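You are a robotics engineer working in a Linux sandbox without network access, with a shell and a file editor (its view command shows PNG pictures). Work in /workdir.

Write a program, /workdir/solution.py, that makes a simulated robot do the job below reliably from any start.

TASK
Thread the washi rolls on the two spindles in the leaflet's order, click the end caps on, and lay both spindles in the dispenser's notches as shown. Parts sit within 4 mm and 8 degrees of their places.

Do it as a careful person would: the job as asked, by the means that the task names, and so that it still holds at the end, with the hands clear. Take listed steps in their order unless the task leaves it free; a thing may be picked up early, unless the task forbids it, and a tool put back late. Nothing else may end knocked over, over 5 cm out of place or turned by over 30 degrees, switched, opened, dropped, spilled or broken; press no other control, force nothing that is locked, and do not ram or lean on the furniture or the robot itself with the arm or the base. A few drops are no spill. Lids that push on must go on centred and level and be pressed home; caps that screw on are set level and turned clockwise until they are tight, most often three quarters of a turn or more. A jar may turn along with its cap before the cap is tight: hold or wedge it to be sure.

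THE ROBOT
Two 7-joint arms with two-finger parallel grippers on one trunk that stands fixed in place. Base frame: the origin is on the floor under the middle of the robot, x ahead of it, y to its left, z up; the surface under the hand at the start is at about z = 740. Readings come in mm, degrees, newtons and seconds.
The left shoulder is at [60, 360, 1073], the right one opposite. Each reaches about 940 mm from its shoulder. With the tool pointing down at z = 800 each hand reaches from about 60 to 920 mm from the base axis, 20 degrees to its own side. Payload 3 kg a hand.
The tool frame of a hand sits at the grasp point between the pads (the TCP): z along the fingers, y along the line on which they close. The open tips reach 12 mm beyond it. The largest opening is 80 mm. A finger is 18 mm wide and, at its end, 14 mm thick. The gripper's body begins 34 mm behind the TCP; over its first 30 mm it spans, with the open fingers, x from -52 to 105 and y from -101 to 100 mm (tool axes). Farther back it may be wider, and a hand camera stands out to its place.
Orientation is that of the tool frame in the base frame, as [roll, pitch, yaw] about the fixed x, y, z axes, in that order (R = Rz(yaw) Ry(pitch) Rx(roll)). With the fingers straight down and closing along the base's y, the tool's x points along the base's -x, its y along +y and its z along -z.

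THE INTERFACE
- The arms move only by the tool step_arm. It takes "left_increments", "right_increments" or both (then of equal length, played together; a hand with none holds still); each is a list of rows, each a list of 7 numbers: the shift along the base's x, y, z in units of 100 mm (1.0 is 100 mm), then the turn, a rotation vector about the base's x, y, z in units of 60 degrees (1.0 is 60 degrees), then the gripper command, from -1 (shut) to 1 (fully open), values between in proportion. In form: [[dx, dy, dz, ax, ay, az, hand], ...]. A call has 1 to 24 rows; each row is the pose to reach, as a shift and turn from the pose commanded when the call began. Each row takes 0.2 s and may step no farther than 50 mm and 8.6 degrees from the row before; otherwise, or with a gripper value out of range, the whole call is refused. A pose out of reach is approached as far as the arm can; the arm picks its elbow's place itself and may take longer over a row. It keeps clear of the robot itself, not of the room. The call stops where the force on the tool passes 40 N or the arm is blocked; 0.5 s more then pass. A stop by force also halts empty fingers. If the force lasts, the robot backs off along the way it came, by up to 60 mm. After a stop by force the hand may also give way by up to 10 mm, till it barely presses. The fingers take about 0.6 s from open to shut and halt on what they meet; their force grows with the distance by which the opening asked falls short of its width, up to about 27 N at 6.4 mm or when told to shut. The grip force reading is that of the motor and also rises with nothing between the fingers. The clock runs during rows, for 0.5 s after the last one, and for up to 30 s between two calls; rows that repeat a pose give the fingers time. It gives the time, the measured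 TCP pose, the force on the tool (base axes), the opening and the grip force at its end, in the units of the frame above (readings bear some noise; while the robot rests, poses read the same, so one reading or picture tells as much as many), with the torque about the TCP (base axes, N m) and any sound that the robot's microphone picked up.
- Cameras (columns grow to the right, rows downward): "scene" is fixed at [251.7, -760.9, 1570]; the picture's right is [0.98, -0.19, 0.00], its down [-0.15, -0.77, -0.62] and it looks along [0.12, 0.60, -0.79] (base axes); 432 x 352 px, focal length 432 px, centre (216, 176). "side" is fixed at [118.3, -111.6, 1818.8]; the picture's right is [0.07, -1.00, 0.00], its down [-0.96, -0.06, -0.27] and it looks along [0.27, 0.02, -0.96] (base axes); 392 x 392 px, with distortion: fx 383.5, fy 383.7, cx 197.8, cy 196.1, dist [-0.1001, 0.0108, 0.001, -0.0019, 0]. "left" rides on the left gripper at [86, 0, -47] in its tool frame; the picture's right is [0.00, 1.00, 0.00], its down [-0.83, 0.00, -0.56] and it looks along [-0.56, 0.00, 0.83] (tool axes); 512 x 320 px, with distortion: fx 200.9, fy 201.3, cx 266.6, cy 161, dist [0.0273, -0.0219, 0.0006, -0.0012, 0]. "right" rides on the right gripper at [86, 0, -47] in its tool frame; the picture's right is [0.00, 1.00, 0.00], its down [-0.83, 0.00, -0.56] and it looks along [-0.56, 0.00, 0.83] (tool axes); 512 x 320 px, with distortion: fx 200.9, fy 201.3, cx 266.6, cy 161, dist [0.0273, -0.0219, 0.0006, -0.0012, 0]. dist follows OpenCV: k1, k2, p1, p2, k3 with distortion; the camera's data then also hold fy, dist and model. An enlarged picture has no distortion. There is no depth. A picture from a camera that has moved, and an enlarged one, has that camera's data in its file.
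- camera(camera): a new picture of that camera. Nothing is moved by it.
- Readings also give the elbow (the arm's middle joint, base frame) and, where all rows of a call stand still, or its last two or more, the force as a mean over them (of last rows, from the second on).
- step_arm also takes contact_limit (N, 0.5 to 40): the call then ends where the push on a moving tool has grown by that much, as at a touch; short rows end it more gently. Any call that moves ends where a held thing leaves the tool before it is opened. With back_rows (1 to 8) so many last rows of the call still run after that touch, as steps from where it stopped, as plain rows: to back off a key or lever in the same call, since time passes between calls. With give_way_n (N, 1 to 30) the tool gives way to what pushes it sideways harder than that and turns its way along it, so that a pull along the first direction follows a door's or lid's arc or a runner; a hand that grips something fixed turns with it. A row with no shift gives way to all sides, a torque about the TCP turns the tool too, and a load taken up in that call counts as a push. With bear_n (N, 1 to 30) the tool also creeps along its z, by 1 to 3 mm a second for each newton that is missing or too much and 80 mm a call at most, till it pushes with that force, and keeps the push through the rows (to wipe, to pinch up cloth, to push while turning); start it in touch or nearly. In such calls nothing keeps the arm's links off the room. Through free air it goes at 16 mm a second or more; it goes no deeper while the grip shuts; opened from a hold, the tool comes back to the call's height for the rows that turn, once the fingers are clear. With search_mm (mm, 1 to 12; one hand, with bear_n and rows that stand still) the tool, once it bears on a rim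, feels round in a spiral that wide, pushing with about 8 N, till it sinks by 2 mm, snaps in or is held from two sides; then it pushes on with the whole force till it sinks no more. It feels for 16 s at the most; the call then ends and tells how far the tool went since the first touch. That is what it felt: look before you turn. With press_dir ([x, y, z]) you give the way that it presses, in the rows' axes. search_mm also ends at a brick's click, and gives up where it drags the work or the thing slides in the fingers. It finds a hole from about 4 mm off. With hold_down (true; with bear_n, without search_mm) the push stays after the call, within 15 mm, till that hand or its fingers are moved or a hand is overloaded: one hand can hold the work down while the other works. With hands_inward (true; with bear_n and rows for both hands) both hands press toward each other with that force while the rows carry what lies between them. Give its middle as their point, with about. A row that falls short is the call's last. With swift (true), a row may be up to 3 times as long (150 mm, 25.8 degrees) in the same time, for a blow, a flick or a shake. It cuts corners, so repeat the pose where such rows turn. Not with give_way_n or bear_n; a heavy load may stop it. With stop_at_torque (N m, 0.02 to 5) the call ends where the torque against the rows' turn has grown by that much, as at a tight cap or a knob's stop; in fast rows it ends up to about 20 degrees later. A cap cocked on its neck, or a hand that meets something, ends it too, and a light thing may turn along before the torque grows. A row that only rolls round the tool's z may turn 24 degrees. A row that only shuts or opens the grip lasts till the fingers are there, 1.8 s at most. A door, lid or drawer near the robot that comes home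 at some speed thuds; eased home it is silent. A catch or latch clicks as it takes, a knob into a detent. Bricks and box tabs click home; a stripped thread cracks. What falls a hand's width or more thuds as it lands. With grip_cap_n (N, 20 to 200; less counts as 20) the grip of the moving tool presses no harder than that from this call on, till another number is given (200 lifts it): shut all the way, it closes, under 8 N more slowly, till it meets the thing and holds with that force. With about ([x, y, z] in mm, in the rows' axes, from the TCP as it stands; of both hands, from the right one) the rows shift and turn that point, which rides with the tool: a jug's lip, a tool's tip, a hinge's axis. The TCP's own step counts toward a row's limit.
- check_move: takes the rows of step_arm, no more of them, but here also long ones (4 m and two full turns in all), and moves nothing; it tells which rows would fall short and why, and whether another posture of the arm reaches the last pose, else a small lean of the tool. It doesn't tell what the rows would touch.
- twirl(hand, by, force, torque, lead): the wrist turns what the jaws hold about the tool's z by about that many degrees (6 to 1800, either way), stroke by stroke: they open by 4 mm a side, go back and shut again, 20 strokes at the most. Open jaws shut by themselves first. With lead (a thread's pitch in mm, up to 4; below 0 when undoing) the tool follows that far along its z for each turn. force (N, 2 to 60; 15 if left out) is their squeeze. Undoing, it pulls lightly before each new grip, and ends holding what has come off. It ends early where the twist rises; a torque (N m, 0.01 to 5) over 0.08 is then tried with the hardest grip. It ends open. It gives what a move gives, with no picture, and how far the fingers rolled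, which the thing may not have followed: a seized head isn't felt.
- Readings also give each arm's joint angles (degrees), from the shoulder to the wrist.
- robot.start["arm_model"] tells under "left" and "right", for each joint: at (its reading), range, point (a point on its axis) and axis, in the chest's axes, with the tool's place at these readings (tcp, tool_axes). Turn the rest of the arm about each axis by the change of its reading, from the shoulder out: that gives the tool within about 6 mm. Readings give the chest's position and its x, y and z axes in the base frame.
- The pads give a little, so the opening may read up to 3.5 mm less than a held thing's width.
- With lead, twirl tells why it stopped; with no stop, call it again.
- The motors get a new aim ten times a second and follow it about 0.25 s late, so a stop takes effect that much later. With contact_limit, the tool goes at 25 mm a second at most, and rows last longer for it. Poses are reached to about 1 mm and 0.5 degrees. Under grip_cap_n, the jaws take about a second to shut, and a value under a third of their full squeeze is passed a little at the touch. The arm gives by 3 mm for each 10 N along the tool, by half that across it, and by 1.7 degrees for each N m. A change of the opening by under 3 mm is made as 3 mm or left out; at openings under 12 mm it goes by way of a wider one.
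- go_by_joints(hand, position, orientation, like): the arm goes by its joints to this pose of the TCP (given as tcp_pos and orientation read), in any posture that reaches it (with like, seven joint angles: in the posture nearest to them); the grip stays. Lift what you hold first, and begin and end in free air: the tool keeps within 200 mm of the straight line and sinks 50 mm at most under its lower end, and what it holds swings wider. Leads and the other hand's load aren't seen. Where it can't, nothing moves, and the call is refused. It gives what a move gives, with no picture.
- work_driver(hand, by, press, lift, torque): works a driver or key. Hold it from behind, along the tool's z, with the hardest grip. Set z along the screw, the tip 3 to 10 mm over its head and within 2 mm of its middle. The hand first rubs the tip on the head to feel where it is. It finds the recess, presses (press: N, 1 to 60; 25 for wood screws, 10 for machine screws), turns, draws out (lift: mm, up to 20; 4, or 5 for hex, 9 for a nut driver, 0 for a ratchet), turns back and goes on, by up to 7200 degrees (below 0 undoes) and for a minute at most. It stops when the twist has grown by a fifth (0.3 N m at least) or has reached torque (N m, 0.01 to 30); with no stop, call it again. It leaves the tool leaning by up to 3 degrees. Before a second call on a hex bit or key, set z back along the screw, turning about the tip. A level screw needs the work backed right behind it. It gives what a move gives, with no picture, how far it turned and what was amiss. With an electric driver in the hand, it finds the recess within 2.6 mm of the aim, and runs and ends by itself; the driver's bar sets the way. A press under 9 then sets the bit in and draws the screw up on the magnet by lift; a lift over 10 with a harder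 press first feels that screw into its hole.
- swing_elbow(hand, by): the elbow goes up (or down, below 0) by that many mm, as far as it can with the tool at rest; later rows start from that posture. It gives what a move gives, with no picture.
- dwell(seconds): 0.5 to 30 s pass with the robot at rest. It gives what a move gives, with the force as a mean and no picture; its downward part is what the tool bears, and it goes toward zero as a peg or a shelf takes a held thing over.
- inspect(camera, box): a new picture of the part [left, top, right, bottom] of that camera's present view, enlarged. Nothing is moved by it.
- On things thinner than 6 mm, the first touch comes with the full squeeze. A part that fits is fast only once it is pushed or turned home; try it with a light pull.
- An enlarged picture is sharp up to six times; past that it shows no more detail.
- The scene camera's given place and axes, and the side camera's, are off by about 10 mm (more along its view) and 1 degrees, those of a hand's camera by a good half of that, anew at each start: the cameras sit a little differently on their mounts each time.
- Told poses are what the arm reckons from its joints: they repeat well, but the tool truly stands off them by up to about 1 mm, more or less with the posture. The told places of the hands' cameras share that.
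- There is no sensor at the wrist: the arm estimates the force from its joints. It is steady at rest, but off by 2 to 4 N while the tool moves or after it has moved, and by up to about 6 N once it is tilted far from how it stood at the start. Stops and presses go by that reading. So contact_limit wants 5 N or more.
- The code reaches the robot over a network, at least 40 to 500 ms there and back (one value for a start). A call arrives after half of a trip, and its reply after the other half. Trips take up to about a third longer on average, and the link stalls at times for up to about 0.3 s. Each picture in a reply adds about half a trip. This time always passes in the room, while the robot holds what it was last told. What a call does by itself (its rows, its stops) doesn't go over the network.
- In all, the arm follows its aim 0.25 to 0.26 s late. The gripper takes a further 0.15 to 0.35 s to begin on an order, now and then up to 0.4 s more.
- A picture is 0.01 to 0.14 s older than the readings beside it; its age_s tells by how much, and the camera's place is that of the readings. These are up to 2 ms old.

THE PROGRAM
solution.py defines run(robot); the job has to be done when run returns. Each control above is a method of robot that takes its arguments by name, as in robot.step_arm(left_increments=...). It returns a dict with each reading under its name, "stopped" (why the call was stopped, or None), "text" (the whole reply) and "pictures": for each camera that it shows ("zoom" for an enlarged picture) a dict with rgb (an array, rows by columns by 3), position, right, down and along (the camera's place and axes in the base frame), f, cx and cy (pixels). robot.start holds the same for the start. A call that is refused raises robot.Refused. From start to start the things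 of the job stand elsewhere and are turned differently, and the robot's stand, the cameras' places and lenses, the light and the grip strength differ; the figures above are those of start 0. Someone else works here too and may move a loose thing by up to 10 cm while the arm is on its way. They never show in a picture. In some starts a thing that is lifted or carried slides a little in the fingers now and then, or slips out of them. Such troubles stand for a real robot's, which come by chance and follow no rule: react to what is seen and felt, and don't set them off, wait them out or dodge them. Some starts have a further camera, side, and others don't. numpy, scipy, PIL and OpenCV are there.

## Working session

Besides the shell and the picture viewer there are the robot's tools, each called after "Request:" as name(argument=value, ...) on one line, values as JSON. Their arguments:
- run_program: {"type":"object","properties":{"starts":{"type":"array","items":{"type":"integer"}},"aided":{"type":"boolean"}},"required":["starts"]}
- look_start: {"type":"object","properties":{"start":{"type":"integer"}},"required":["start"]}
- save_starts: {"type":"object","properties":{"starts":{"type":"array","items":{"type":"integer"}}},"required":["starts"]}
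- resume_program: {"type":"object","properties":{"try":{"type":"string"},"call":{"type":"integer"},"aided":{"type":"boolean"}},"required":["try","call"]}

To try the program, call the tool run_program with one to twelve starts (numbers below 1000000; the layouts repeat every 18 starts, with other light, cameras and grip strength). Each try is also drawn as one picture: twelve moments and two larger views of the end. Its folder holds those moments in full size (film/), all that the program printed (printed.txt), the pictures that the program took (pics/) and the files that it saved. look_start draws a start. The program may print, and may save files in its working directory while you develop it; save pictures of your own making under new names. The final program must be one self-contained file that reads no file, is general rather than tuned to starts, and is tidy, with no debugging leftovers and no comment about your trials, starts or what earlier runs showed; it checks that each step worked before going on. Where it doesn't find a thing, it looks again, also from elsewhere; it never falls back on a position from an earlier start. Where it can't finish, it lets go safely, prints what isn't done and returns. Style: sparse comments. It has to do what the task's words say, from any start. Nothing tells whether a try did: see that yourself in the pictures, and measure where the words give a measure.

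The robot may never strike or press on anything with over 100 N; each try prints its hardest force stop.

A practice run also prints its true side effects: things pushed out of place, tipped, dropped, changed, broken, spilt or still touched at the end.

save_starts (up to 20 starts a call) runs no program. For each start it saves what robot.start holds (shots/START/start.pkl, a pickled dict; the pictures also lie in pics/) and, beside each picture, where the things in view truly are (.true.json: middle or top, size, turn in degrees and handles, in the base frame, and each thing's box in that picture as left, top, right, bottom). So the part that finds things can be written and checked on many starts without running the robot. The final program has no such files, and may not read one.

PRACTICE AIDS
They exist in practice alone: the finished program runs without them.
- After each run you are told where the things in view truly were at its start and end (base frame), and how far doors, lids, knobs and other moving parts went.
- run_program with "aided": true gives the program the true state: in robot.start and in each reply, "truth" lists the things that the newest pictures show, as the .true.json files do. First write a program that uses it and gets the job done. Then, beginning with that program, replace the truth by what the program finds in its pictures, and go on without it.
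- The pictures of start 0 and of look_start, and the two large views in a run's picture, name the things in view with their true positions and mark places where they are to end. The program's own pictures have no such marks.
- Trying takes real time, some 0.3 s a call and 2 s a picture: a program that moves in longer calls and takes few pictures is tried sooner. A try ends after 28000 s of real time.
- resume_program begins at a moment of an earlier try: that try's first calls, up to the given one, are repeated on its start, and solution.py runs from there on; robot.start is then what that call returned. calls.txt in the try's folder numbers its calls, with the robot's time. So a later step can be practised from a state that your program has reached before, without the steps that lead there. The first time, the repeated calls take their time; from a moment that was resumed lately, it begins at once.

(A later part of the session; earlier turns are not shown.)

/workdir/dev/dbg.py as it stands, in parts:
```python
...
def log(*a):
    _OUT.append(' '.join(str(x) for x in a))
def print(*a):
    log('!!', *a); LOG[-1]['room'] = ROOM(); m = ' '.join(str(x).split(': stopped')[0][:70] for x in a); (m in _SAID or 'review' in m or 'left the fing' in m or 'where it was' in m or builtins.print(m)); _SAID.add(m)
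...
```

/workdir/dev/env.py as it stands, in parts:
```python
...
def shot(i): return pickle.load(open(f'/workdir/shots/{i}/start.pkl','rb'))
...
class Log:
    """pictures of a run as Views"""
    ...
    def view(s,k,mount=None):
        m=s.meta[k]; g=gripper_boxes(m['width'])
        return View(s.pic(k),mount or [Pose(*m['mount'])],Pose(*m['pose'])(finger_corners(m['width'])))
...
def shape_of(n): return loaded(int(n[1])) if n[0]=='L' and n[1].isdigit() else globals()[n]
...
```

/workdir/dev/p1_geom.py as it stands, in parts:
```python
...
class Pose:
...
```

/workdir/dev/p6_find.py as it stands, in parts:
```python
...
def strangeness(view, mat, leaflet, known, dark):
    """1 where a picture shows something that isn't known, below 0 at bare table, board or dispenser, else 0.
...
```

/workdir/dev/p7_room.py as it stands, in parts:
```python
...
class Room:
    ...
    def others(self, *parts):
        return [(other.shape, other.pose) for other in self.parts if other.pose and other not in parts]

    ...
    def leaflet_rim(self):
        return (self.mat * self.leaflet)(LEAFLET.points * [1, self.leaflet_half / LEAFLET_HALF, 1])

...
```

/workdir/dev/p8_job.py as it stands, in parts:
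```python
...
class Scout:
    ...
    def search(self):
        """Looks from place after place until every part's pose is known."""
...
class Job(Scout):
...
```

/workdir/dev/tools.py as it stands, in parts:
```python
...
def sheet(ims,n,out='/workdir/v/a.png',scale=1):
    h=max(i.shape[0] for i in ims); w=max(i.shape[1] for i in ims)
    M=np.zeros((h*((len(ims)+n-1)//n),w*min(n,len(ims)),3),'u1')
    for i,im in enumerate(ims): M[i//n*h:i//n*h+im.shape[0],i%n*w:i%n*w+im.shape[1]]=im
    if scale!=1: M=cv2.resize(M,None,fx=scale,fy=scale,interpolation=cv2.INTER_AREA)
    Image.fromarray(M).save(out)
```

Request:
run_program(starts=[1800,1802,1805,1807,1810,1815])

```text
start 1800: the program ran to its end; ended at 713 s after 542 calls; force stops 0; side effects: none; picture: runs/029_start1800/film.png
truly, at the start (base frame, mm): washi tape dispenser middle [513.0, -87.0, 790.0], turned 77.0 degrees; wooden spindle middle [471.0, 221.0, 807.0], turned -151.0 degrees; red washi roll middle [572.0, 28.0, 756.0], turned -89.0 degrees; orange washi roll middle [597.0, -285.0, 756.0], turned 57.0 degrees; yellow washi roll middle [592.0, 235.0, 756.0], turned -49.0 degrees; green washi roll middle [309.0, 263.0, 756.0], turned 110.0 degrees; teal washi roll middle [544.0, 131.0, 756.0], turned -161.0 degrees; wooden spindle middle [518.0, -402.0, 807.0], turned 41.0 degrees; blue washi roll middle [336.0, -131.0, 756.0], turned -47.0 degrees; purple washi roll middle [327.0, 160.0, 756.0], turned 95.0 degrees; pink washi roll middle [430.0, -441.0, 756.0], turned -153.0 degrees; brown washi roll middle [615.0, -356.0, 754.0], turned 19.0 degrees; black washi roll middle [520.0, -498.0, 756.0], turned 159.0 degrees; white end cap middle [382.0, 262.0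, 754.0], turned -34.0 degrees; white end cap middle [316.0, -370.0, 754.0], turned -67.0 degrees; washi dispenser leaflet middle [758.0, -200.0, 873.0], turned -90.0 degrees
truly, at the end (base frame, mm): washi tape dispenser middle [513.0, -87.0, 790.0], turned 77.0 degrees; wooden spindle middle [549.0, -96.0, 795.0], turned 166.0 degrees; red washi roll middle [541.0, -128.0, 794.0], turned 166.0 degrees; orange washi roll middle [545.0, -114.0, 794.0], turned -14.0 degrees; yellow washi roll middle [548.0, -99.0, 794.0], turned 166.0 degrees; green washi roll middle [552.0, -84.0, 794.0], turned -14.0 degrees; teal washi roll middle [555.0, -69.0, 794.0], turned 166.0 degrees; wooden spindle middle [471.0, -77.0, 819.0], turned -13.0 degrees; blue washi roll middle [463.0, -110.0, 818.0], turned 167.0 degrees; purple washi roll middle [467.0, -95.0, 818.0], turned -13.0 degrees; pink washi roll middle [470.0, -80.0, 818.0], turned 167.0 degrees; brown washi roll middle [474.0, -65.0, 818.0], turned 167.0 degrees; black washi roll middle [477.0, -51.0, 818.0], turned 167.0 degrees; white end cap middle [559.0, -56.0, 795.0], turned 166.0 degrees; white end cap middle [480.0, -37.0, 819.0], turned -13.0 degrees; yellow stamped t-shirt middle [539.0, -783.0, 770.0], its own corners (two of the hem, then the upper outer ends) [[504.0, -772.0, 742.0], [514.0, -714.0, 742.0], [495.0, -751.0, 763.0], [574.0, -783.0, 741.0]], the middle of its top edge [572.0, -720.0, 742.0], 21% lying open
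wall 864 cpu 40 pics 214

start 1802: the program ran to its end; ended at 1220 s after 741 calls; force stops 0; side effects: none; picture: runs/029_start1802/film.png
truly, at the start (base frame, mm): washi tape dispenser middle [583.0, 124.0, 790.0], turned 106.0 degrees; wooden spindle middle [646.0, 341.0, 807.0], turned -103.0 degrees; red washi roll middle [381.0, 226.0, 756.0], turned 89.0 degrees; orange washi roll middle [378.0, 85.0, 756.0], turned -140.0 degrees; yellow washi roll middle [619.0, 255.0, 756.0], turned -156.0 degrees; green washi roll middle [544.0, 246.0, 756.0], turned 63.0 degrees; teal washi roll middle [351.0, 355.0, 755.0], turned -97.0 degrees; wooden spindle middle [416.0, -189.0, 807.0], turned -145.0 degrees; blue washi roll middle [455.0, -300.0, 756.0], turned -65.0 degrees; purple washi roll middle [607.0, 409.0, 756.0], turned -120.0 degrees; pink washi roll middle [347.0, -169.0, 756.0], turned -100.0 degrees; brown washi roll middle [585.0, -312.0, 756.0], turned -70.0 degrees; black washi roll middle [396.0, 160.0, 756.0], turned -114.0 degrees; white end cap middle [608.0, 500.0, 754.0], turned -15.0 degrees; white end cap middle [578.0, -177.0, 754.0], turned -168.0 degrees; washi dispenser project board middle [502.0, 96.0, 750.0], turned -92.0 degrees
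truly, at the end (base frame, mm): washi tape dispenser middle [581.0, 124.0, 790.0], turned 106.0 degrees; wooden spindle middle [617.0, 135.0, 795.0], turned -164.0 degrees; red washi roll middle [626.0, 102.0, 794.0], turned 16.0 degrees; orange washi roll middle [622.0, 117.0, 794.0], turned -164.0 degrees; yellow washi roll middle [617.0, 132.0, 794.0], turned 16.0 degrees; green washi roll middle [613.0, 146.0, 794.0], turned 16.0 degrees; teal washi roll middle [608.0, 161.0, 794.0], turned -164.0 degrees; wooden spindle middle [540.0, 112.0, 819.0], turned -163.0 degrees; blue washi roll middle [549.0, 80.0, 818.0], turned 17.0 degrees; purple washi roll middle [546.0, 94.0, 818.0], turned -163.0 degrees; pink washi roll middle [541.0, 109.0, 818.0], turned -163.0 degrees; brown washi roll middle [536.0, 124.0, 818.0], turned 17.0 degrees; black washi roll middle [532.0, 138.0, 818.0], turned -163.0 degrees; white end cap middle [605.0, 174.0, 795.0], turned 16.0 degrees; white end cap middle [528.0, 151.0, 819.0], turned -163.0 degrees; yellow stamped t-shirt middle [589.0, -633.0, 770.0], its own corners (two of the hem, then the upper outer ends) [[554.0, -622.0, 742.0], [564.0, -564.0, 742.0], [545.0, -601.0, 763.0], [624.0, -633.0, 741.0]], the middle of its top edge [622.0, -570.0, 742.0], 21% lying open
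the yellow roll is out of reach
wall 1362 cpu 210 pics 283

start 1805: the program ran to its end; ended at 1169 s after 700 calls; force stops 0; side effects: none; picture: runs/029_start1805/film.png
truly, at the start (base frame, mm): washi tape dispenser middle [514.0, 150.0, 790.0], turned -90.0 degrees; wooden spindle middle [533.0, 254.0, 807.0], turned 83.0 degrees; red washi roll middle [424.0, 410.0, 756.0], turned -83.0 degrees; orange washi roll middle [547.0, -248.0, 756.0], turned 34.0 degrees; yellow washi roll middle [638.0, 364.0, 756.0], turned 160.0 degrees; green washi roll middle [452.0, 312.0, 756.0], turned 170.0 degrees; teal washi roll middle [338.0, 343.0, 756.0], turned 90.0 degrees; wooden spindle middle [395.0, 122.0, 807.0], turned 40.0 degrees; blue washi roll middle [393.0, -80.0, 756.0], turned -48.0 degrees; purple washi roll middle [630.0, 259.0, 756.0], turned -96.0 degrees; pink washi roll middle [628.0, 7.0, 756.0], turned 47.0 degrees; brown washi roll middle [356.0, 42.0, 756.0], turned -174.0 degrees; black washi roll middle [644.0, -155.0, 756.0], turned -167.0 degrees; white end cap middle [347.0, 463.0, 754.0], turned -112.0 degrees; white end cap middle [365.0, -169.0, 754.0], turned -101.0 degrees; yellow stamped t-shirt middle [589.0, -533.0, 770.0], its own corners (two of the hem, then the upper outer ends) [[555.0, -522.0, 742.0], [564.0, -464.0, 742.0], [545.0, -501.0, 763.0], [624.0, -533.0, 741.0]], the middle of its top edge [623.0, -470.0, 742.0], 21% lying open
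truly, at the end (base frame, mm): washi tape dispenser middle [514.0, 150.0, 790.0], turned -90.0 degrees; wooden spindle middle [477.0, 149.0, 795.0], turned 0.0 degrees; red washi roll middle [477.0, 183.0, 794.0], turned -180.0 degrees; orange washi roll middle [477.0, 168.0, 794.0], turned 0.0 degrees; yellow washi roll middle [477.0, 153.0, 794.0], turned 0.0 degrees; green washi roll middle [477.0, 138.0, 794.0], turned 0.0 degrees; teal washi roll middle [477.0, 122.0, 794.0], turned 0.0 degrees; wooden spindle middle [557.0, 150.0, 819.0], turned 180.0 degrees; blue washi roll middle [556.0, 184.0, 818.0], turned 0.0 degrees; purple washi roll middle [557.0, 169.0, 818.0], turned 0.0 degrees; pink washi roll middle [556.0, 153.0, 818.0], turned -180.0 degrees; brown washi roll middle [556.0, 138.0, 818.0], turned -180.0 degrees; black washi roll middle [556.0, 123.0, 818.0], turned 0.0 degrees; white end cap middle [477.0, 109.0, 795.0], turned 0.0 degrees; white end cap middle [557.0, 110.0, 819.0], turned 0.0 degrees; yellow stamped t-shirt middle [589.0, -533.0, 770.0], its own corners (two of the hem, then the upper outer ends) [[555.0, -522.0, 742.0], [564.0, -464.0, 742.0], [545.0, -501.0, 763.0], [624.0, -533.0, 741.0]], the middle of its top edge [623.0, -470.0, 742.0], 21% lying open
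wall 1198 cpu 63 pics 279

start 1807: the program ran to its end; ended at 4195 s after 1969 calls; force stops 0; side effects: none; picture: runs/029_start1807/film.png
truly, at the start (base frame, mm): washi tape dispenser middle [507.0, 100.0, 790.0], turned -89.0 degrees; wooden spindle middle [354.0, 255.0, 807.0], turned -1.0 degrees; red washi roll middle [585.0, 249.0, 756.0], turned 62.0 degrees; orange washi roll middle [347.0, 61.0, 756.0], turned -91.0 degrees; yellow washi roll middle [563.0, 481.0, 756.0], turned 103.0 degrees; green washi roll middle [457.0, 473.0, 756.0], turned 44.0 degrees; teal washi roll middle [345.0, 376.0, 756.0], turned 152.0 degrees; wooden spindle middle [609.0, -258.0, 807.0], turned -44.0 degrees; blue washi roll middle [387.0, -85.0, 756.0], turned -60.0 degrees; purple washi roll middle [528.0, 328.0, 756.0], turned 120.0 degrees; pink washi roll middle [522.0, -284.0, 756.0], turned -32.0 degrees; brown washi roll middle [384.0, -218.0, 756.0], turned -101.0 degrees; black washi roll middle [447.0, -302.0, 756.0], turned 61.0 degrees; white end cap middle [645.0, 431.0, 753.0], turned 98.0 degrees; white end cap middle [646.0, -129.0, 754.0], turned 179.0 degrees; washi dispenser project board middle [490.0, 100.0, 750.0], turned -89.0 degrees
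truly, at the end (base frame, mm): washi tape dispenser middle [507.0, 100.0, 790.0], turned -89.0 degrees; wooden spindle middle [470.0, 99.0, 795.0], turned 1.0 degrees; red washi roll middle [469.0, 133.0, 794.0], turned -179.0 degrees; orange washi roll middle [469.0, 118.0, 794.0], turned 1.0 degrees; yellow washi roll middle [470.0, 103.0, 794.0], turned -179.0 degrees; green washi roll middle [470.0, 88.0, 794.0], turned -177.0 degrees; teal washi roll middle [469.0, 73.0, 794.0], turned -179.0 degrees; wooden spindle middle [512.0, 80.0, 810.0], turned -19.0 degrees; blue washi roll middle [530.0, 94.0, 785.0], turned -44.0 degrees; purple washi roll middle [522.0, 87.0, 796.0], turned 76.0 degrees; pink washi roll middle [513.0, 81.0, 806.0], turned -20.0 degrees; brown washi roll middle [506.0, 75.0, 818.0], turned -85.0 degrees; black washi roll middle [497.0, 69.0, 829.0], turned 125.0 degrees; white end cap middle [470.0, 59.0, 795.0], turned -179.0 degrees; white end cap middle [488.0, 63.0, 838.0], turned -160.0 degrees; yellow stamped t-shirt middle [589.0, -633.0, 770.0], its own corners (two of the hem, then the upper outer ends) [[554.0, -622.0, 742.0], [564.0, -564.0, 742.0], [545.0, -601.0, 763.0], [624.0, -633.0, 741.0]], the middle of its top edge [622.0, -570.0, 742.0], 21% lying open
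not found: spindle
the spindle is out of reach
Stopped: too many tries. Not done: laying the back spindle; checking t
wall 3597 cpu 873 pics 782

start 1810: the program ran to its end; ended at 4232 s after 2017 calls; force stops 0; side effects: none; picture: runs/029_start1810/film.png
truly, at the start (base frame, mm): washi tape dispenser middle [461.0, -99.0, 790.0], turned -87.0 degrees; wooden spindle middle [373.0, 164.0, 807.0], turned 156.0 degrees; red washi roll middle [303.0, 62.0, 756.0], turned -158.0 degrees; orange washi roll middle [592.0, -185.0, 756.0], turned -153.0 degrees; yellow washi roll middle [473.0, 127.0, 756.0], turned -68.0 degrees; green washi roll middle [452.0, 263.0, 756.0], turned -163.0 degrees; teal washi roll middle [551.0, 263.0, 756.0], turned -14.0 degrees; wooden spindle middle [371.0, -290.0, 807.0], turned -80.0 degrees; blue washi roll middle [307.0, -329.0, 756.0], turned -44.0 degrees; purple washi roll middle [309.0, 266.0, 756.0], turned -24.0 degrees; pink washi roll middle [502.0, -250.0, 756.0], turned 37.0 degrees; brown washi roll middle [427.0, -493.0, 756.0], turned 107.0 degrees; black washi roll middle [317.0, -161.0, 756.0], turned 172.0 degrees; white end cap middle [580.0, 147.0, 754.0], turned -67.0 degrees; white end cap middle [364.0, -396.0, 754.0], turned 15.0 degrees; washi dispenser leaflet middle [757.0, -47.0, 873.0], turned -95.0 degrees
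truly, at the end (base frame, mm): washi tape dispenser middle [461.0, -99.0, 790.0], turned -87.0 degrees; wooden spindle middle [425.0, -102.0, 795.0], turned -177.0 degrees; red washi roll middle [423.0, -68.0, 794.0], turned -177.0 degrees; orange washi roll middle [424.0, -83.0, 794.0], turned 3.0 degrees; yellow washi roll middle [425.0, -98.0, 794.0], turned 3.0 degrees; green washi roll middle [426.0, -114.0, 794.0], turned -177.0 degrees; teal washi roll middle [426.0, -129.0, 794.0], turned 3.0 degrees; wooden spindle middle [500.0, -45.0, 850.0], turned 18.0 degrees; blue washi roll middle [490.0, -13.0, 852.0], turned 9.0 degrees; purple washi roll middle [494.0, -27.0, 850.0], turned 19.0 degrees; pink washi roll middle [499.0, -42.0, 851.0], turned -161.0 degrees; brown washi roll middle [503.0, -56.0, 850.0], turned -166.0 degrees; black washi roll middle [509.0, -71.0, 846.0], turned -170.0 degrees; white end cap middle [427.0, -143.0, 795.0], turned 3.0 degrees; white end cap middle [513.0, -83.0, 846.0], turned -152.0 degrees; yellow stamped t-shirt middle [539.0, -783.0, 770.0], its own corners (two of the hem, then the upper outer ends) [[504.0, -772.0, 742.0], [514.0, -714.0, 742.0], [495.0, -751.0, 763.0], [574.0, -783.0, 741.0]], the middle of its top edge [572.0, -720.0, 742.0], 21% lying open
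not found: spindle
Stopped: too many tries. Not done: laying the back spindle; checking t
wall 3535 cpu 760 pics 765

start 1815: the program ran to its end; ended at 928 s after 690 calls; force stops 0; side effects: none; picture: runs/029_start1815/film.png
truly, at the start (base frame, mm): washi tape dispenser middle [563.0, -12.0, 790.0], turned -89.0 degrees; wooden spindle middle [591.0, 245.0, 807.0], turned 28.0 degrees; red washi roll middle [663.0, 338.0, 756.0], turned 78.0 degrees; orange washi roll middle [654.0, -153.0, 756.0], turned 88.0 degrees; yellow washi roll middle [401.0, 203.0, 756.0], turned -83.0 degrees; green washi roll middle [452.0, 365.0, 756.0], turned -109.0 degrees; teal washi roll middle [657.0, 137.0, 756.0], turned 161.0 degrees; wooden spindle middle [556.0, -259.0, 807.0], turned 175.0 degrees; blue washi roll middle [567.0, -332.0, 756.0], turned 109.0 degrees; purple washi roll middle [485.0, 175.0, 756.0], turned 25.0 degrees; pink washi roll middle [670.0, -252.0, 756.0], turned 55.0 degrees; brown washi roll middle [387.0, -301.0, 755.0], turned 99.0 degrees; black washi roll middle [424.0, -150.0, 756.0], turned 141.0 degrees; white end cap middle [671.0, 275.0, 754.0], turned 17.0 degrees; white end cap middle [679.0, -64.0, 754.0], turned 177.0 degrees; washi dispenser project board middle [546.0, -13.0, 750.0], turned -89.0 degrees
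truly, at the end (base frame, mm): washi tape dispenser middle [508.0, 9.0, 790.0], turned -88.0 degrees; wooden spindle middle [471.0, 7.0, 795.0], turned -178.0 degrees; red washi roll middle [470.0, 41.0, 794.0], turned -178.0 degrees; orange washi roll middle [471.0, 26.0, 794.0], turned 2.0 degrees; yellow washi roll middle [471.0, 10.0, 794.0], turned 2.0 degrees; green washi roll middle [472.0, -5.0, 794.0], turned 2.0 degrees; teal washi roll middle [472.0, -20.0, 794.0], turned 2.0 degrees; wooden spindle middle [552.0, 10.0, 819.0], turned -178.0 degrees; blue washi roll middle [551.0, 44.0, 818.0], turned -178.0 degrees; purple washi roll middle [551.0, 29.0, 818.0], turned -178.0 degrees; pink washi roll middle [552.0, 14.0, 818.0], turned -178.0 degrees; brown washi roll middle [552.0, -2.0, 818.0], turned -177.0 degrees; black washi roll middle [553.0, -17.0, 818.0], turned 2.0 degrees; white end cap middle [553.0, -30.0, 819.0], turned 2.0 degrees; white end cap middle [473.0, -34.0, 795.0], turned 2.0 degrees; yellow stamped t-shirt middle [640.0, -683.0, 770.0], its own corners (two of the hem, then the upper outer ends) [[605.0, -672.0, 742.0], [614.0, -614.0, 742.0], [596.0, -651.0, 763.0], [674.0, -683.0, 741.0]], the middle of its top edge [673.0, -620.0, 742.0], 21% lying open
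the purple roll is out of reach
wall 1011 cpu 59 pics 271
```

```bash
cd /workdir; for s in 1807 1810; do echo "== $s"; f=runs/029_start$s/log.txt; grep -n '!!' $f | cut -c1-110 | head -16; done
echo; python3 - <<'E'
import glob,re
for f in sorted(glob.glob('/workdir/runs/0*/log.txt')):
    L=open(f).read().split('\n')
    if any('DROP' in l for l in L): continue
    for i,l in enumerate(L):
        if l.startswith('!!') and 'left the fingers' in l:
            step=[x for x in L[:i] if re.match('> (thread|cap|lay|stand)',x)]
            mv=[x for x in L[:i] if x.startswith('   #')]
            tk=max(j for j in range(i) if L[j].startswith('> take'))
            seq=[re.search(r't(\d+) \[(.*?)\]',x).groups() for x in L[tk:i] if x.startswith('   #')]
            low=min(seq,key=lambda t:float(t[1].split(',')[2]))
            print(f.split('/')[3], l[7:-17], '|', [x for x in step if 'stand' not in x][-1:] or step[-1:], 'from', low, 'at', seq[-1])
E
```

```text
== 1807
467:!! the purple roll isn't where it was
541:!! DROP brown roll 0
544:!! the brown roll left the fingers
708:!! DROP spindle 6
711:!! the spindle left the fingers
734:!! the spindle left the fingers
816:!! DROP spindle 6
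819:!! the spindle left the fingers
1372:!! not found: spindle
1928:!! not found: spindle
2482:!! not found: spindle
3030:!! not found: spindle
3556:!! the spindle is out of reach
4008:!! the spindle is out of reach
4373:!! the spindle is out of reach
4903:!! not found: spindle
== 1810
357:!! DROP blue roll 0
360:!! the blue roll left the fingers
457:!! DROP pink roll 0
460:!! the pink roll left the fingers
649:!! DROP spindle 6
652:!! the spindle left the fingers
765:!! DROP spindle 6
768:!! the spindle left the fingers
1243:!! not found: spindle
1735:!! not found: spindle
2227:!! not found: spindle
2718:!! not found: spindle
3211:!! not found: spindle
3703:!! not found: spindle
4192:!! not found: spindle
4682:!! not found: spindle

009_start1 spindle | ['> stand spindle'] from ('153', '579.1, -365.2, 835.3') at ('158', '578.4, -365.6, 965.7')
009_start1 teal roll | ['> thread spindle teal roll'] from ('352', '610.4, 176.8, 763.3') at ('358', '610.4, 176.1, 898.1')
011_start7 cap | ['> cap spindle'] from ('313', '646.2, 431.1, 765.7') at ('318', '567.6, 312.4, 904.9')
012_start11 spindle | ['> stand spindle'] from ('98', '528.3, 390.9, 837.5') at ('102', '527.7, 391.5, 934.1')
012_start12 spindle | ['> stand spindle'] from ('148', '489.9, -369.4, 837.2') at ('150', '489.7, -369.8, 956.6')
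012_start12 cap | ['> cap spindle'] from ('366', '445.8, 357.3, 764.9') at ('371', '459.0, 206.2, 899.2')
012_start17 cap | [] from ('138', '478.4, -192.7, 764.5') at ('141', '477.8, -192.1, 855.6')
012_start17 blue roll | ['> thread spindle blue roll'] from ('555', '415.8, -334.1, 766.0') at ('563', '459.3, -145.0, 899.1')
014_start0 spindle | ['> stand spindle'] from ('315', '517.8, -401.7, 838.8') at ('326', '407.7, -193.9, 899.1')
015_start3026 teal roll | ['> thread spindle teal roll'] from ('333', '350.8, 354.4, 763.9') at ('340', '371.1, 333.2, 905.2')
015_start3026 brown roll | ['> thread spindle brown roll'] from ('507', '585.1, -312.5, 763.5') at ('512', '584.5, -312.9, 897.3')
015_start3026 cap | ['> cap spindle'] from ('637', '578.4, -177.8, 763.1') at ('644', '531.1, -101.4, 897.1')
015_start5044 spindle | ['> stand spindle'] from ('138', '663.2, 163.8, 836.5') at ('147', '658.2, 63.7, 906.0')
015_start5044 black roll | ['> thread spindle black roll'] from ('496', '586.1, -409.4, 762.8') at ('503', '657.2, -211.0, 898.0')
015_start5044 spindle | ['> lay spindle'] from ('768', '715.2, -289.4, 771.7') at ('773', '714.3, -289.3, 886.2')
015_start7062 yellow roll | ['> thread spindle yellow roll'] from ('219', '343.6, 49.4, 765.9') at ('225', '409.0, 128.4, 903.1')
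021_start33249 spindle | ['> stand spindle'] from ('182', '457.4, 133.0, 838.0') at ('184', '456.8, 133.8, 936.1')
021_start35485 cap | ['> cap spindle'] from ('539', '646.5, 431.2, 763.1') at ('543', '646.3, 431.4, 789.0')
021_start37721 spindle | ['> stand spindle'] from ('168', '432.0, -381.9, 838.5') at ('181', '454.2, -132.5, 905.8')
027_start122429 black roll | ['> thread spindle black roll'] from ('456', '656.5, -306.8, 762.2') at ('462', '496.1, -155.8, 899.5')
027_start1806 brown roll | ['> thread spindle brown roll'] from ('380', '600.7, -149.8, 763.7') at ('382', '600.9, -149.3, 877.2')
027_start1806 black roll | ['> thread spindle black roll'] from ('424', '578.6, -39.3, 766.4') at ('430', '550.7, -38.4, 900.3')
027_start1808 pink roll | ['> thread spindle pink roll'] from ('481', '303.3, -229.0, 762.7') at ('486', '303.7, -229.3, 865.1')
028_start1808 orange roll | ['> thread spindle orange roll'] from ('263', '561.4, -154.7, 765.6') at ('271', '450.1, 94.1, 897.9')
028_start1813 yellow roll | [] from ('103', '431.8, 55.3, 764.9') at ('108', '419.4, 81.3, 899.7')
028_start1813 spindle | ['> lay spindle'] from ('606', '446.7, -331.8, 772.8') at ('611', '446.7, -331.8, 870.1')
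029_start1800 teal roll | ['> thread spindle teal roll'] from ('281', '544.4, 130.0, 762.5') at ('286', '541.6, 127.9, 896.1')
029_start1800 pink roll | ['> thread spindle pink roll'] from ('383', '430.2, -442.4, 765.2') at ('387', '430.0, -441.4, 785.1')
```

View /workdir/runs/029_start1810/film.png

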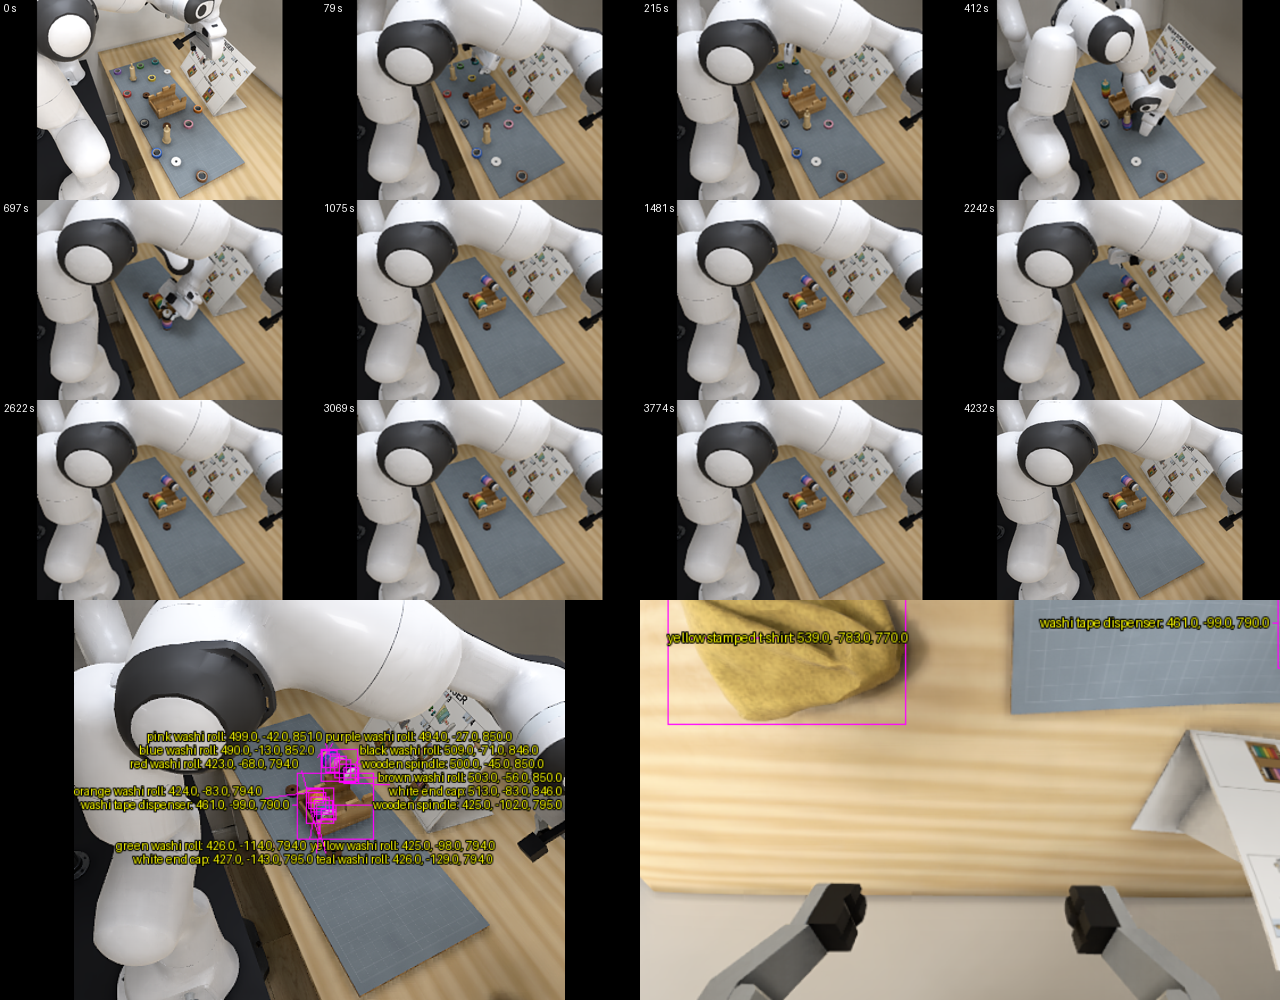

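```bash
cd /workdir; for s in 1810 1807; do f=runs/029_start$s/log.txt; a=$(grep -n 'DROP spindle' $f | tail -1 | cut -d: -f1); b=$(grep -n 'not found' $f | head -1 | cut -d: -f1); echo "== $s $a $b"; sed -n "${a},${b}p" $f | python3 -c "
import sys,re
best=None
for l in sys.stdin:
    if 'fit recover' in l:
        s=float(l.split('s=')[-1])
        if best is None or s>best[0]: best=(s,l)
    else:
        if best: print('   BEST',best[1].strip()[:130]); best=None
        if 'fallen' in l or '!!' in l: print(l.rstrip()[:130])
" | head -28; done
```

```text
== 1810 765 1243
!! DROP spindle 6
!! the spindle left the fingers
      fallen L6 views3 mid[498.9  -3.5 801.9] ax[ -4.2 -23.3  52.2] merit 0.89
   BEST fit recover pic222 L6 [487.  -21.4 887.4] ax[  9.2  -1.1 -56.5] d[ 1.   1.8 -1.3] s=0.28
      fallen L6 views4 mid[495.5 -18.8 825.2] ax[ -1.6 -17.6  54.5] merit 0.83
   BEST fit recover pic226 L6 [481.3 -18.2 765.4] ax[ 7.6 -0.4 56.8] d[-14.2   0.6  -1.3] s=0.28
      fallen L6 views5 mid[496.7 -14.2 827.3] ax[ -6.6 -19.8  53.4] merit 0.77
   BEST fit recover pic229 L6 [491.  -25.3 869.5] ax[  7.7   5.9 -56.5] d[ 0.2  0.3 -1.1] s=0.31
      fallen L6 views6 mid[497.6 -17.3 826.7] ax[ -9.2 -16.   54.3] merit 0.78
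   BEST fit recover pic232 L6 [504.9   3.6 765.7] ax[ -7.6 -17.4  54. ] d[-3.2  2.5  1. ] s=0.29
      fallen L6 views7 mid[496.4 -19.7 829.2] ax[ -6.2 -12.1  55.7] merit 0.67
   BEST fit recover pic235 L6 [506.1  -9.5 758.4] ax[-7.9 -8.8 56.1] d[-3.   1.4 -1.6] s=0.31
      fallen L6 views8 mid[498.6 -22.7 825.9] ax[ -8.2 -10.4  55.7] merit 0.65
   BEST fit recover pic239 L6 [483.2  -8.4 870.7] ax[ 17.6 -17.1 -51.8] d[-0.2  1.4  0. ] s=0.26
      fallen L6 views9 mid[498.7 -20.  819.4] ax[ -8.2 -12.8  55.2] merit 0.63
   BEST fit recover pic243 L6 [505.5  -9.1 756.3] ax[-7.3 -8.1 56.2] d[-0.7  1.6 -0.4] s=0.29
      fallen L6 views10 mid[498.8 -23.4 826. ] ax[-8.5 -9.1 55.9] merit 0.61
   BEST fit recover pic248 L6 [513.3 -10.  764.2] ax[-11.3 -10.8  55.1] d[4.8 3.  2.1] s=0.23
      fallen L6 views11 mid[498.7 -20.3 820.2] ax[ -8.3 -13.3  55.1] merit 0.55
   BEST fit recover pic251 L6 [504.8  -6.7 759.5] ax[ -6.3 -12.9  55.5] d[ 0.6 -2.2  0.1] s=0.31
      fallen L6 views12 mid[503.9 -36.3 822.3] ax[-11.5   5.2  55.9] merit 0.49
   BEST fit recover pic254 L6 [515.5 -36.9 770. ] ax[-11.9   3.2  56. ] d[ 1.3  4.2 -2. ] s=0.30
      fallen L6 views13 mid[504.7 -36.6 821.6] ax[-12.4   5.   55.7] merit 0.45
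   BEST fit recover pic258 L6 [501.3  -0.3 763.6] ax[ -4.5 -16.3  54.7] d[-4.4  3.3 -2.4] s=0.33
      fallen L6 views14 mid[497.7 -24.  826. ] ax[-6.7 -8.3 56.3] merit 0.43
   BEST fit recover pic261 L6 [506.9  -5.6 749.4] ax[ -7.2 -11.4  55.7] d[-3.   1.3 -1.2] s=0.33
      fallen L6 views15 mid[500.6 -27.2 824.9] ax[-9.7 -6.7 56.1] merit 0.42
   BEST fit recover pic264 L6 [485.1 -13.9 870.9] ax[ 14.5  -7.2 -55. ] d[-0.8 -2.2  0.5] s=0.26
== 1807 816 1372
!! DROP spindle 6
!! the spindle left the fingers
      fallen L6 views3 mid[529.5  98.1 801. ] ax[  8.6  -8.6 -56. ] merit 0.75
   BEST fit recover pic235 L6 [533.8 104.4 782. ] ax[-28.  -49.6  -6.3] d[ 0.1  0.2 -2. ] s=0.30
      fallen L6 views4 mid[528.3  99.  800.6] ax[  6.1 -12.7 -55.5] merit 0.71
   BEST fit recover pic239 L6 [534.4 103.2 777.5] ax[-27.9 -49.7  -5.9] d[ 0.5 -2.  -3.6] s=0.32
      fallen L6 views5 mid[528.9  97.9 801.2] ax[ -3.9 -13.9 -55.4] merit 0.66
   BEST fit recover pic242 L6 [502.8  78.1 844.6] ax[ 17.6   6.7 -54.1] d[-2.3 -0.6 -5.8] s=0.37
      fallen L6 views6 mid[528.7 103.  805.7] ax[  7.2 -16.4 -54.4] merit 0.61
   BEST fit recover pic245 L6 [556.8 116.9 762.4] ax[-46.6 -33.2   2.2] d[-0.3  1.  -1.2] s=0.29
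      fallen L6 views7 mid[517.   88.  814.4] ax[ 22.6  11.8 -51.3] merit 0.59
   BEST fit recover pic249 L6 [510.4  71.5 835.2] ax[ 20.4  22.4 -48.6] d[ 1.3  0.5 -1.9] s=0.32
      fallen L6 views8 mid[516.5  88.4 815.3] ax[ 23.4  12.1 -50.9] merit 0.58
   BEST fit recover pic252 L6 [462.4  37.2 777.9] ax[43.7 36.9 -3.4] d[-0.7  0.2 -2. ] s=0.28
      fallen L6 views9 mid[516.4  89.  815.4] ax[ 25.   10.  -50.6] merit 0.60
   BEST fit recover pic256 L6 [491.9  78.6 861.8] ax[ 23.9   7.8 -51.5] d[-2.  -1.4  1. ] s=0.30
      fallen L6 views10 mid[512.4  86.6 816.4] ax[ 31.   13.3 -46.3] merit 0.59
   BEST fit recover pic259 L6 [558.4  94.3 757.8] ax[-55.5 -12.4   7.2] d[-0.3  0.2 -0.4] s=0.37
      fallen L6 views11 mid[516.5  90.2 816.5] ax[ 24.3   9.4 -51. ] merit 0.57
   BEST fit recover pic262 L6 [490.9  79.7 865.8] ax[ 24.1   7.7 -51.4] d[-0.8 -0.8 -2.7] s=0.30
      fallen L6 views12 mid[516.4  89.7 816.9] ax[ 24.6   7.8 -51.2] merit 0.55
   BEST fit recover pic265 L6 [503.   76.8 845.7] ax[ 16.3   8.6 -54.3] d[-3.6 -0.1 -5.4] s=0.32
      fallen L6 views13 mid[511.5  87.7 818.6] ax[ 31.4   9.4 -47. ] merit 0.54
   BEST fit recover pic269 L6 [464.5  50.8 783.8] ax[ 44.5  33.3 -13.8] d[-0.9  0.2  5.2] s=0.31
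      fallen L6 views14 mid[510.9  87.5 819.4] ax[ 31.6   9.1 -46.9] merit 0.54
   BEST fit recover pic275 L6 [458.7  44.9 777.6] ax[46.3 33.3 -5.1] d[ 0.2 -1.7  0.5] s=0.28
      fallen L6 views15 mid[512.2  84.2 813.9] ax[ 31.4  16.5 -45. ] merit 0.54
   BEST fit recover pic279 L6 [537.4  94.5 770.2] ax[-29.  -14.5  47.3] d[-0.2 -0.1 -0.2] s=0.30
```

```bash
cd /workdir/dev; cat > t_fall.py <<'E'
from env import *
def case(run, k0):
    L=Log(run)
    i=next(i for i,m in enumerate(L.meta) if i>=k0 and 'fallen' in m)
    name,p,R,m,ks,room=L.meta[i]['fallen'][0]
    return L,i,ks,room
def job_from(L,room):
    class R: pass
    r=R(); r.start=shot(int(L.dir.split('start')[-1])%18); job=Job(r); job.room.mat=Pose(*room['mat'])
    job.room.leaflet=Pose(*room['leaf'][:2]); job.room.leaflet_half=room['leaf'][2]
    pool=list(job.room.parts); job.room.parts=[]
    for name,sh,pose,last in room['parts']:
        p=next(x for x in pool if x.name==name); pool.remove(p); job.room.parts.append(p)
        p.shape=shape_of(sh); p.count=int(sh[1]) if sh[0]=='L' else 0; p.pose=pose and Pose(*pose); p.last=last
    return job
if __name__=='__main__':
    ims=[]
    for run,k0,zs in (('029_start1810',215,(221,222)),('029_start1807',230,(234,235))):
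        L,i,ks,room=case(run,k0); job=job_from(L,room); r=job.room
        print(i,ks,[L.meta[k]['tag'] for k in zs])
        for k in (ks[0],*zs):
            v=L.view(k); f=strangeness(v,r.mat,r.leaflet_rim(),r.others(),False)
            ims+=[v.rgb.astype(np.uint8), np.dstack([(f.clip(0)*255),0*f,(-f).clip(0)*255]).astype(np.uint8)]
    sheet(ims,4)
E
python3 t_fall.py
```

```text
220 [218, 219, 220] ['recover', 'recover']
233 [231, 232, 233] ['recover', 'recover']
```

View /workdir/v/a.png

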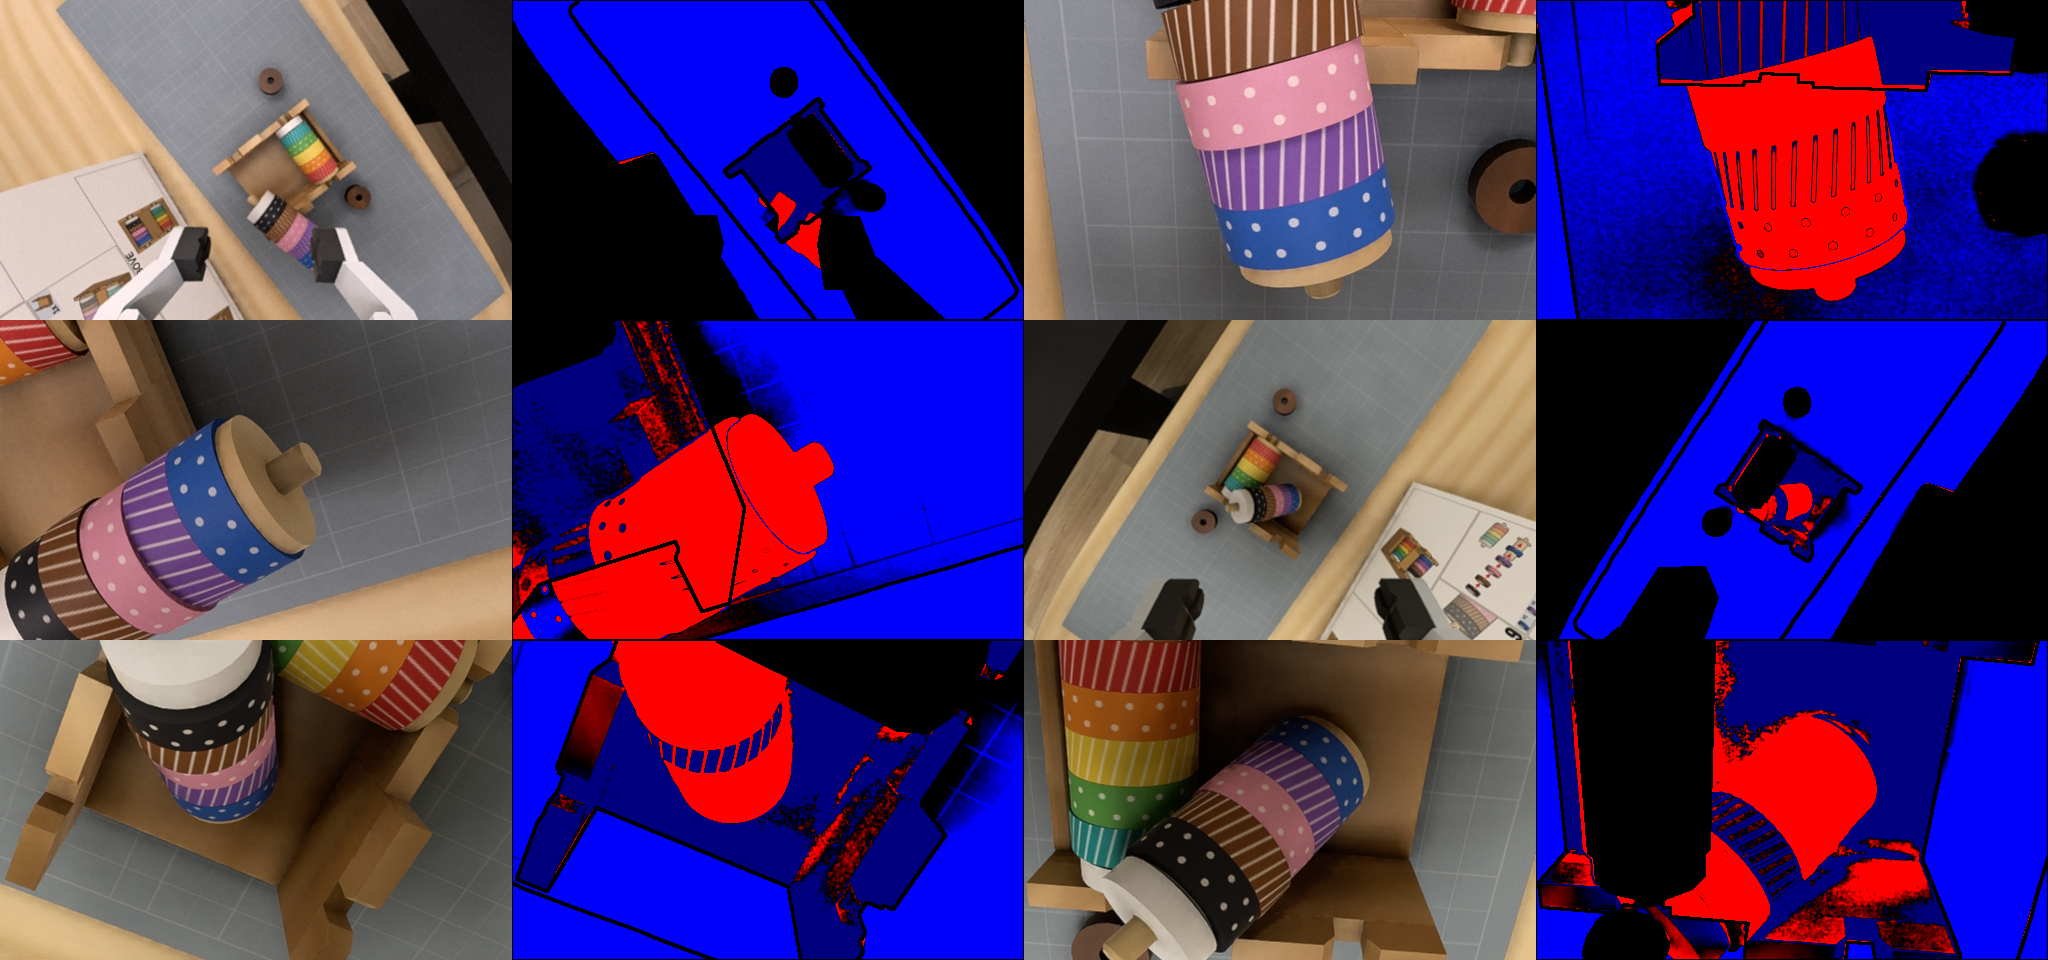

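```bash
cd /workdir; cat build.sh; wc -l dev/p[0-9]_*.py; awk 'length>120' dev/p[0-9]_*.py; ls; ls dev
```

```text
#!/bin/bash
# usage: build.sh [extra files...]
cd /workdir/dev
cat p[0-9]_*.py "$@" > ../solution.py
python3 -m py_compile ../solution.py
   95 dev/p1_geom.py
  108 dev/p2_shapes.py
  172 dev/p3_view.py
   78 dev/p4_parts.py
  252 dev/p5_arm.py
  242 dev/p6_find.py
  348 dev/p7_room.py
  598 dev/p8_job.py
 1893 total
__pycache__
build.sh
dev
lf.py
mont.py
pics
runs
shots
solution.py
start0
v
box.py
dbg.py
disp.py
env.py
grid.py
m4.npy
meas1.py
meas2.py
meas3.py
meas4.py
meas5.py
modes.py
mounts.pkl
p1_geom.py
p2_shapes.py
p3_view.py
p4_parts.py
p5_arm.py
p6_find.py
p7_room.py
p8_job.py
prop.py
rec.pkl
sub.py
t1.py
t2.py
t_cal.py
t_col.py
t_col2.py
t_col3.py
t_disc.py
t_elb.py
t_elb2.py
t_elb3.py
t_fall.py
t_fall0.py
t_id.py
t_leaf.py
t_log.py
t_ly.py
t_ly2.py
t_mask.py
t_mat.py
t_mat2.py
t_plan.py
t_prop.py
t_reach.py
t_rec.py
t_rec2.py
t_rec3.py
t_rec4.py
t_rec5.py
t_sat.py
t_sc.py
t_seat.py
t_settle.py
t_sp.py
t_tmp.py
tapes.pkl
tools.py
top.py
torture.py
x0.py
x1.py
```

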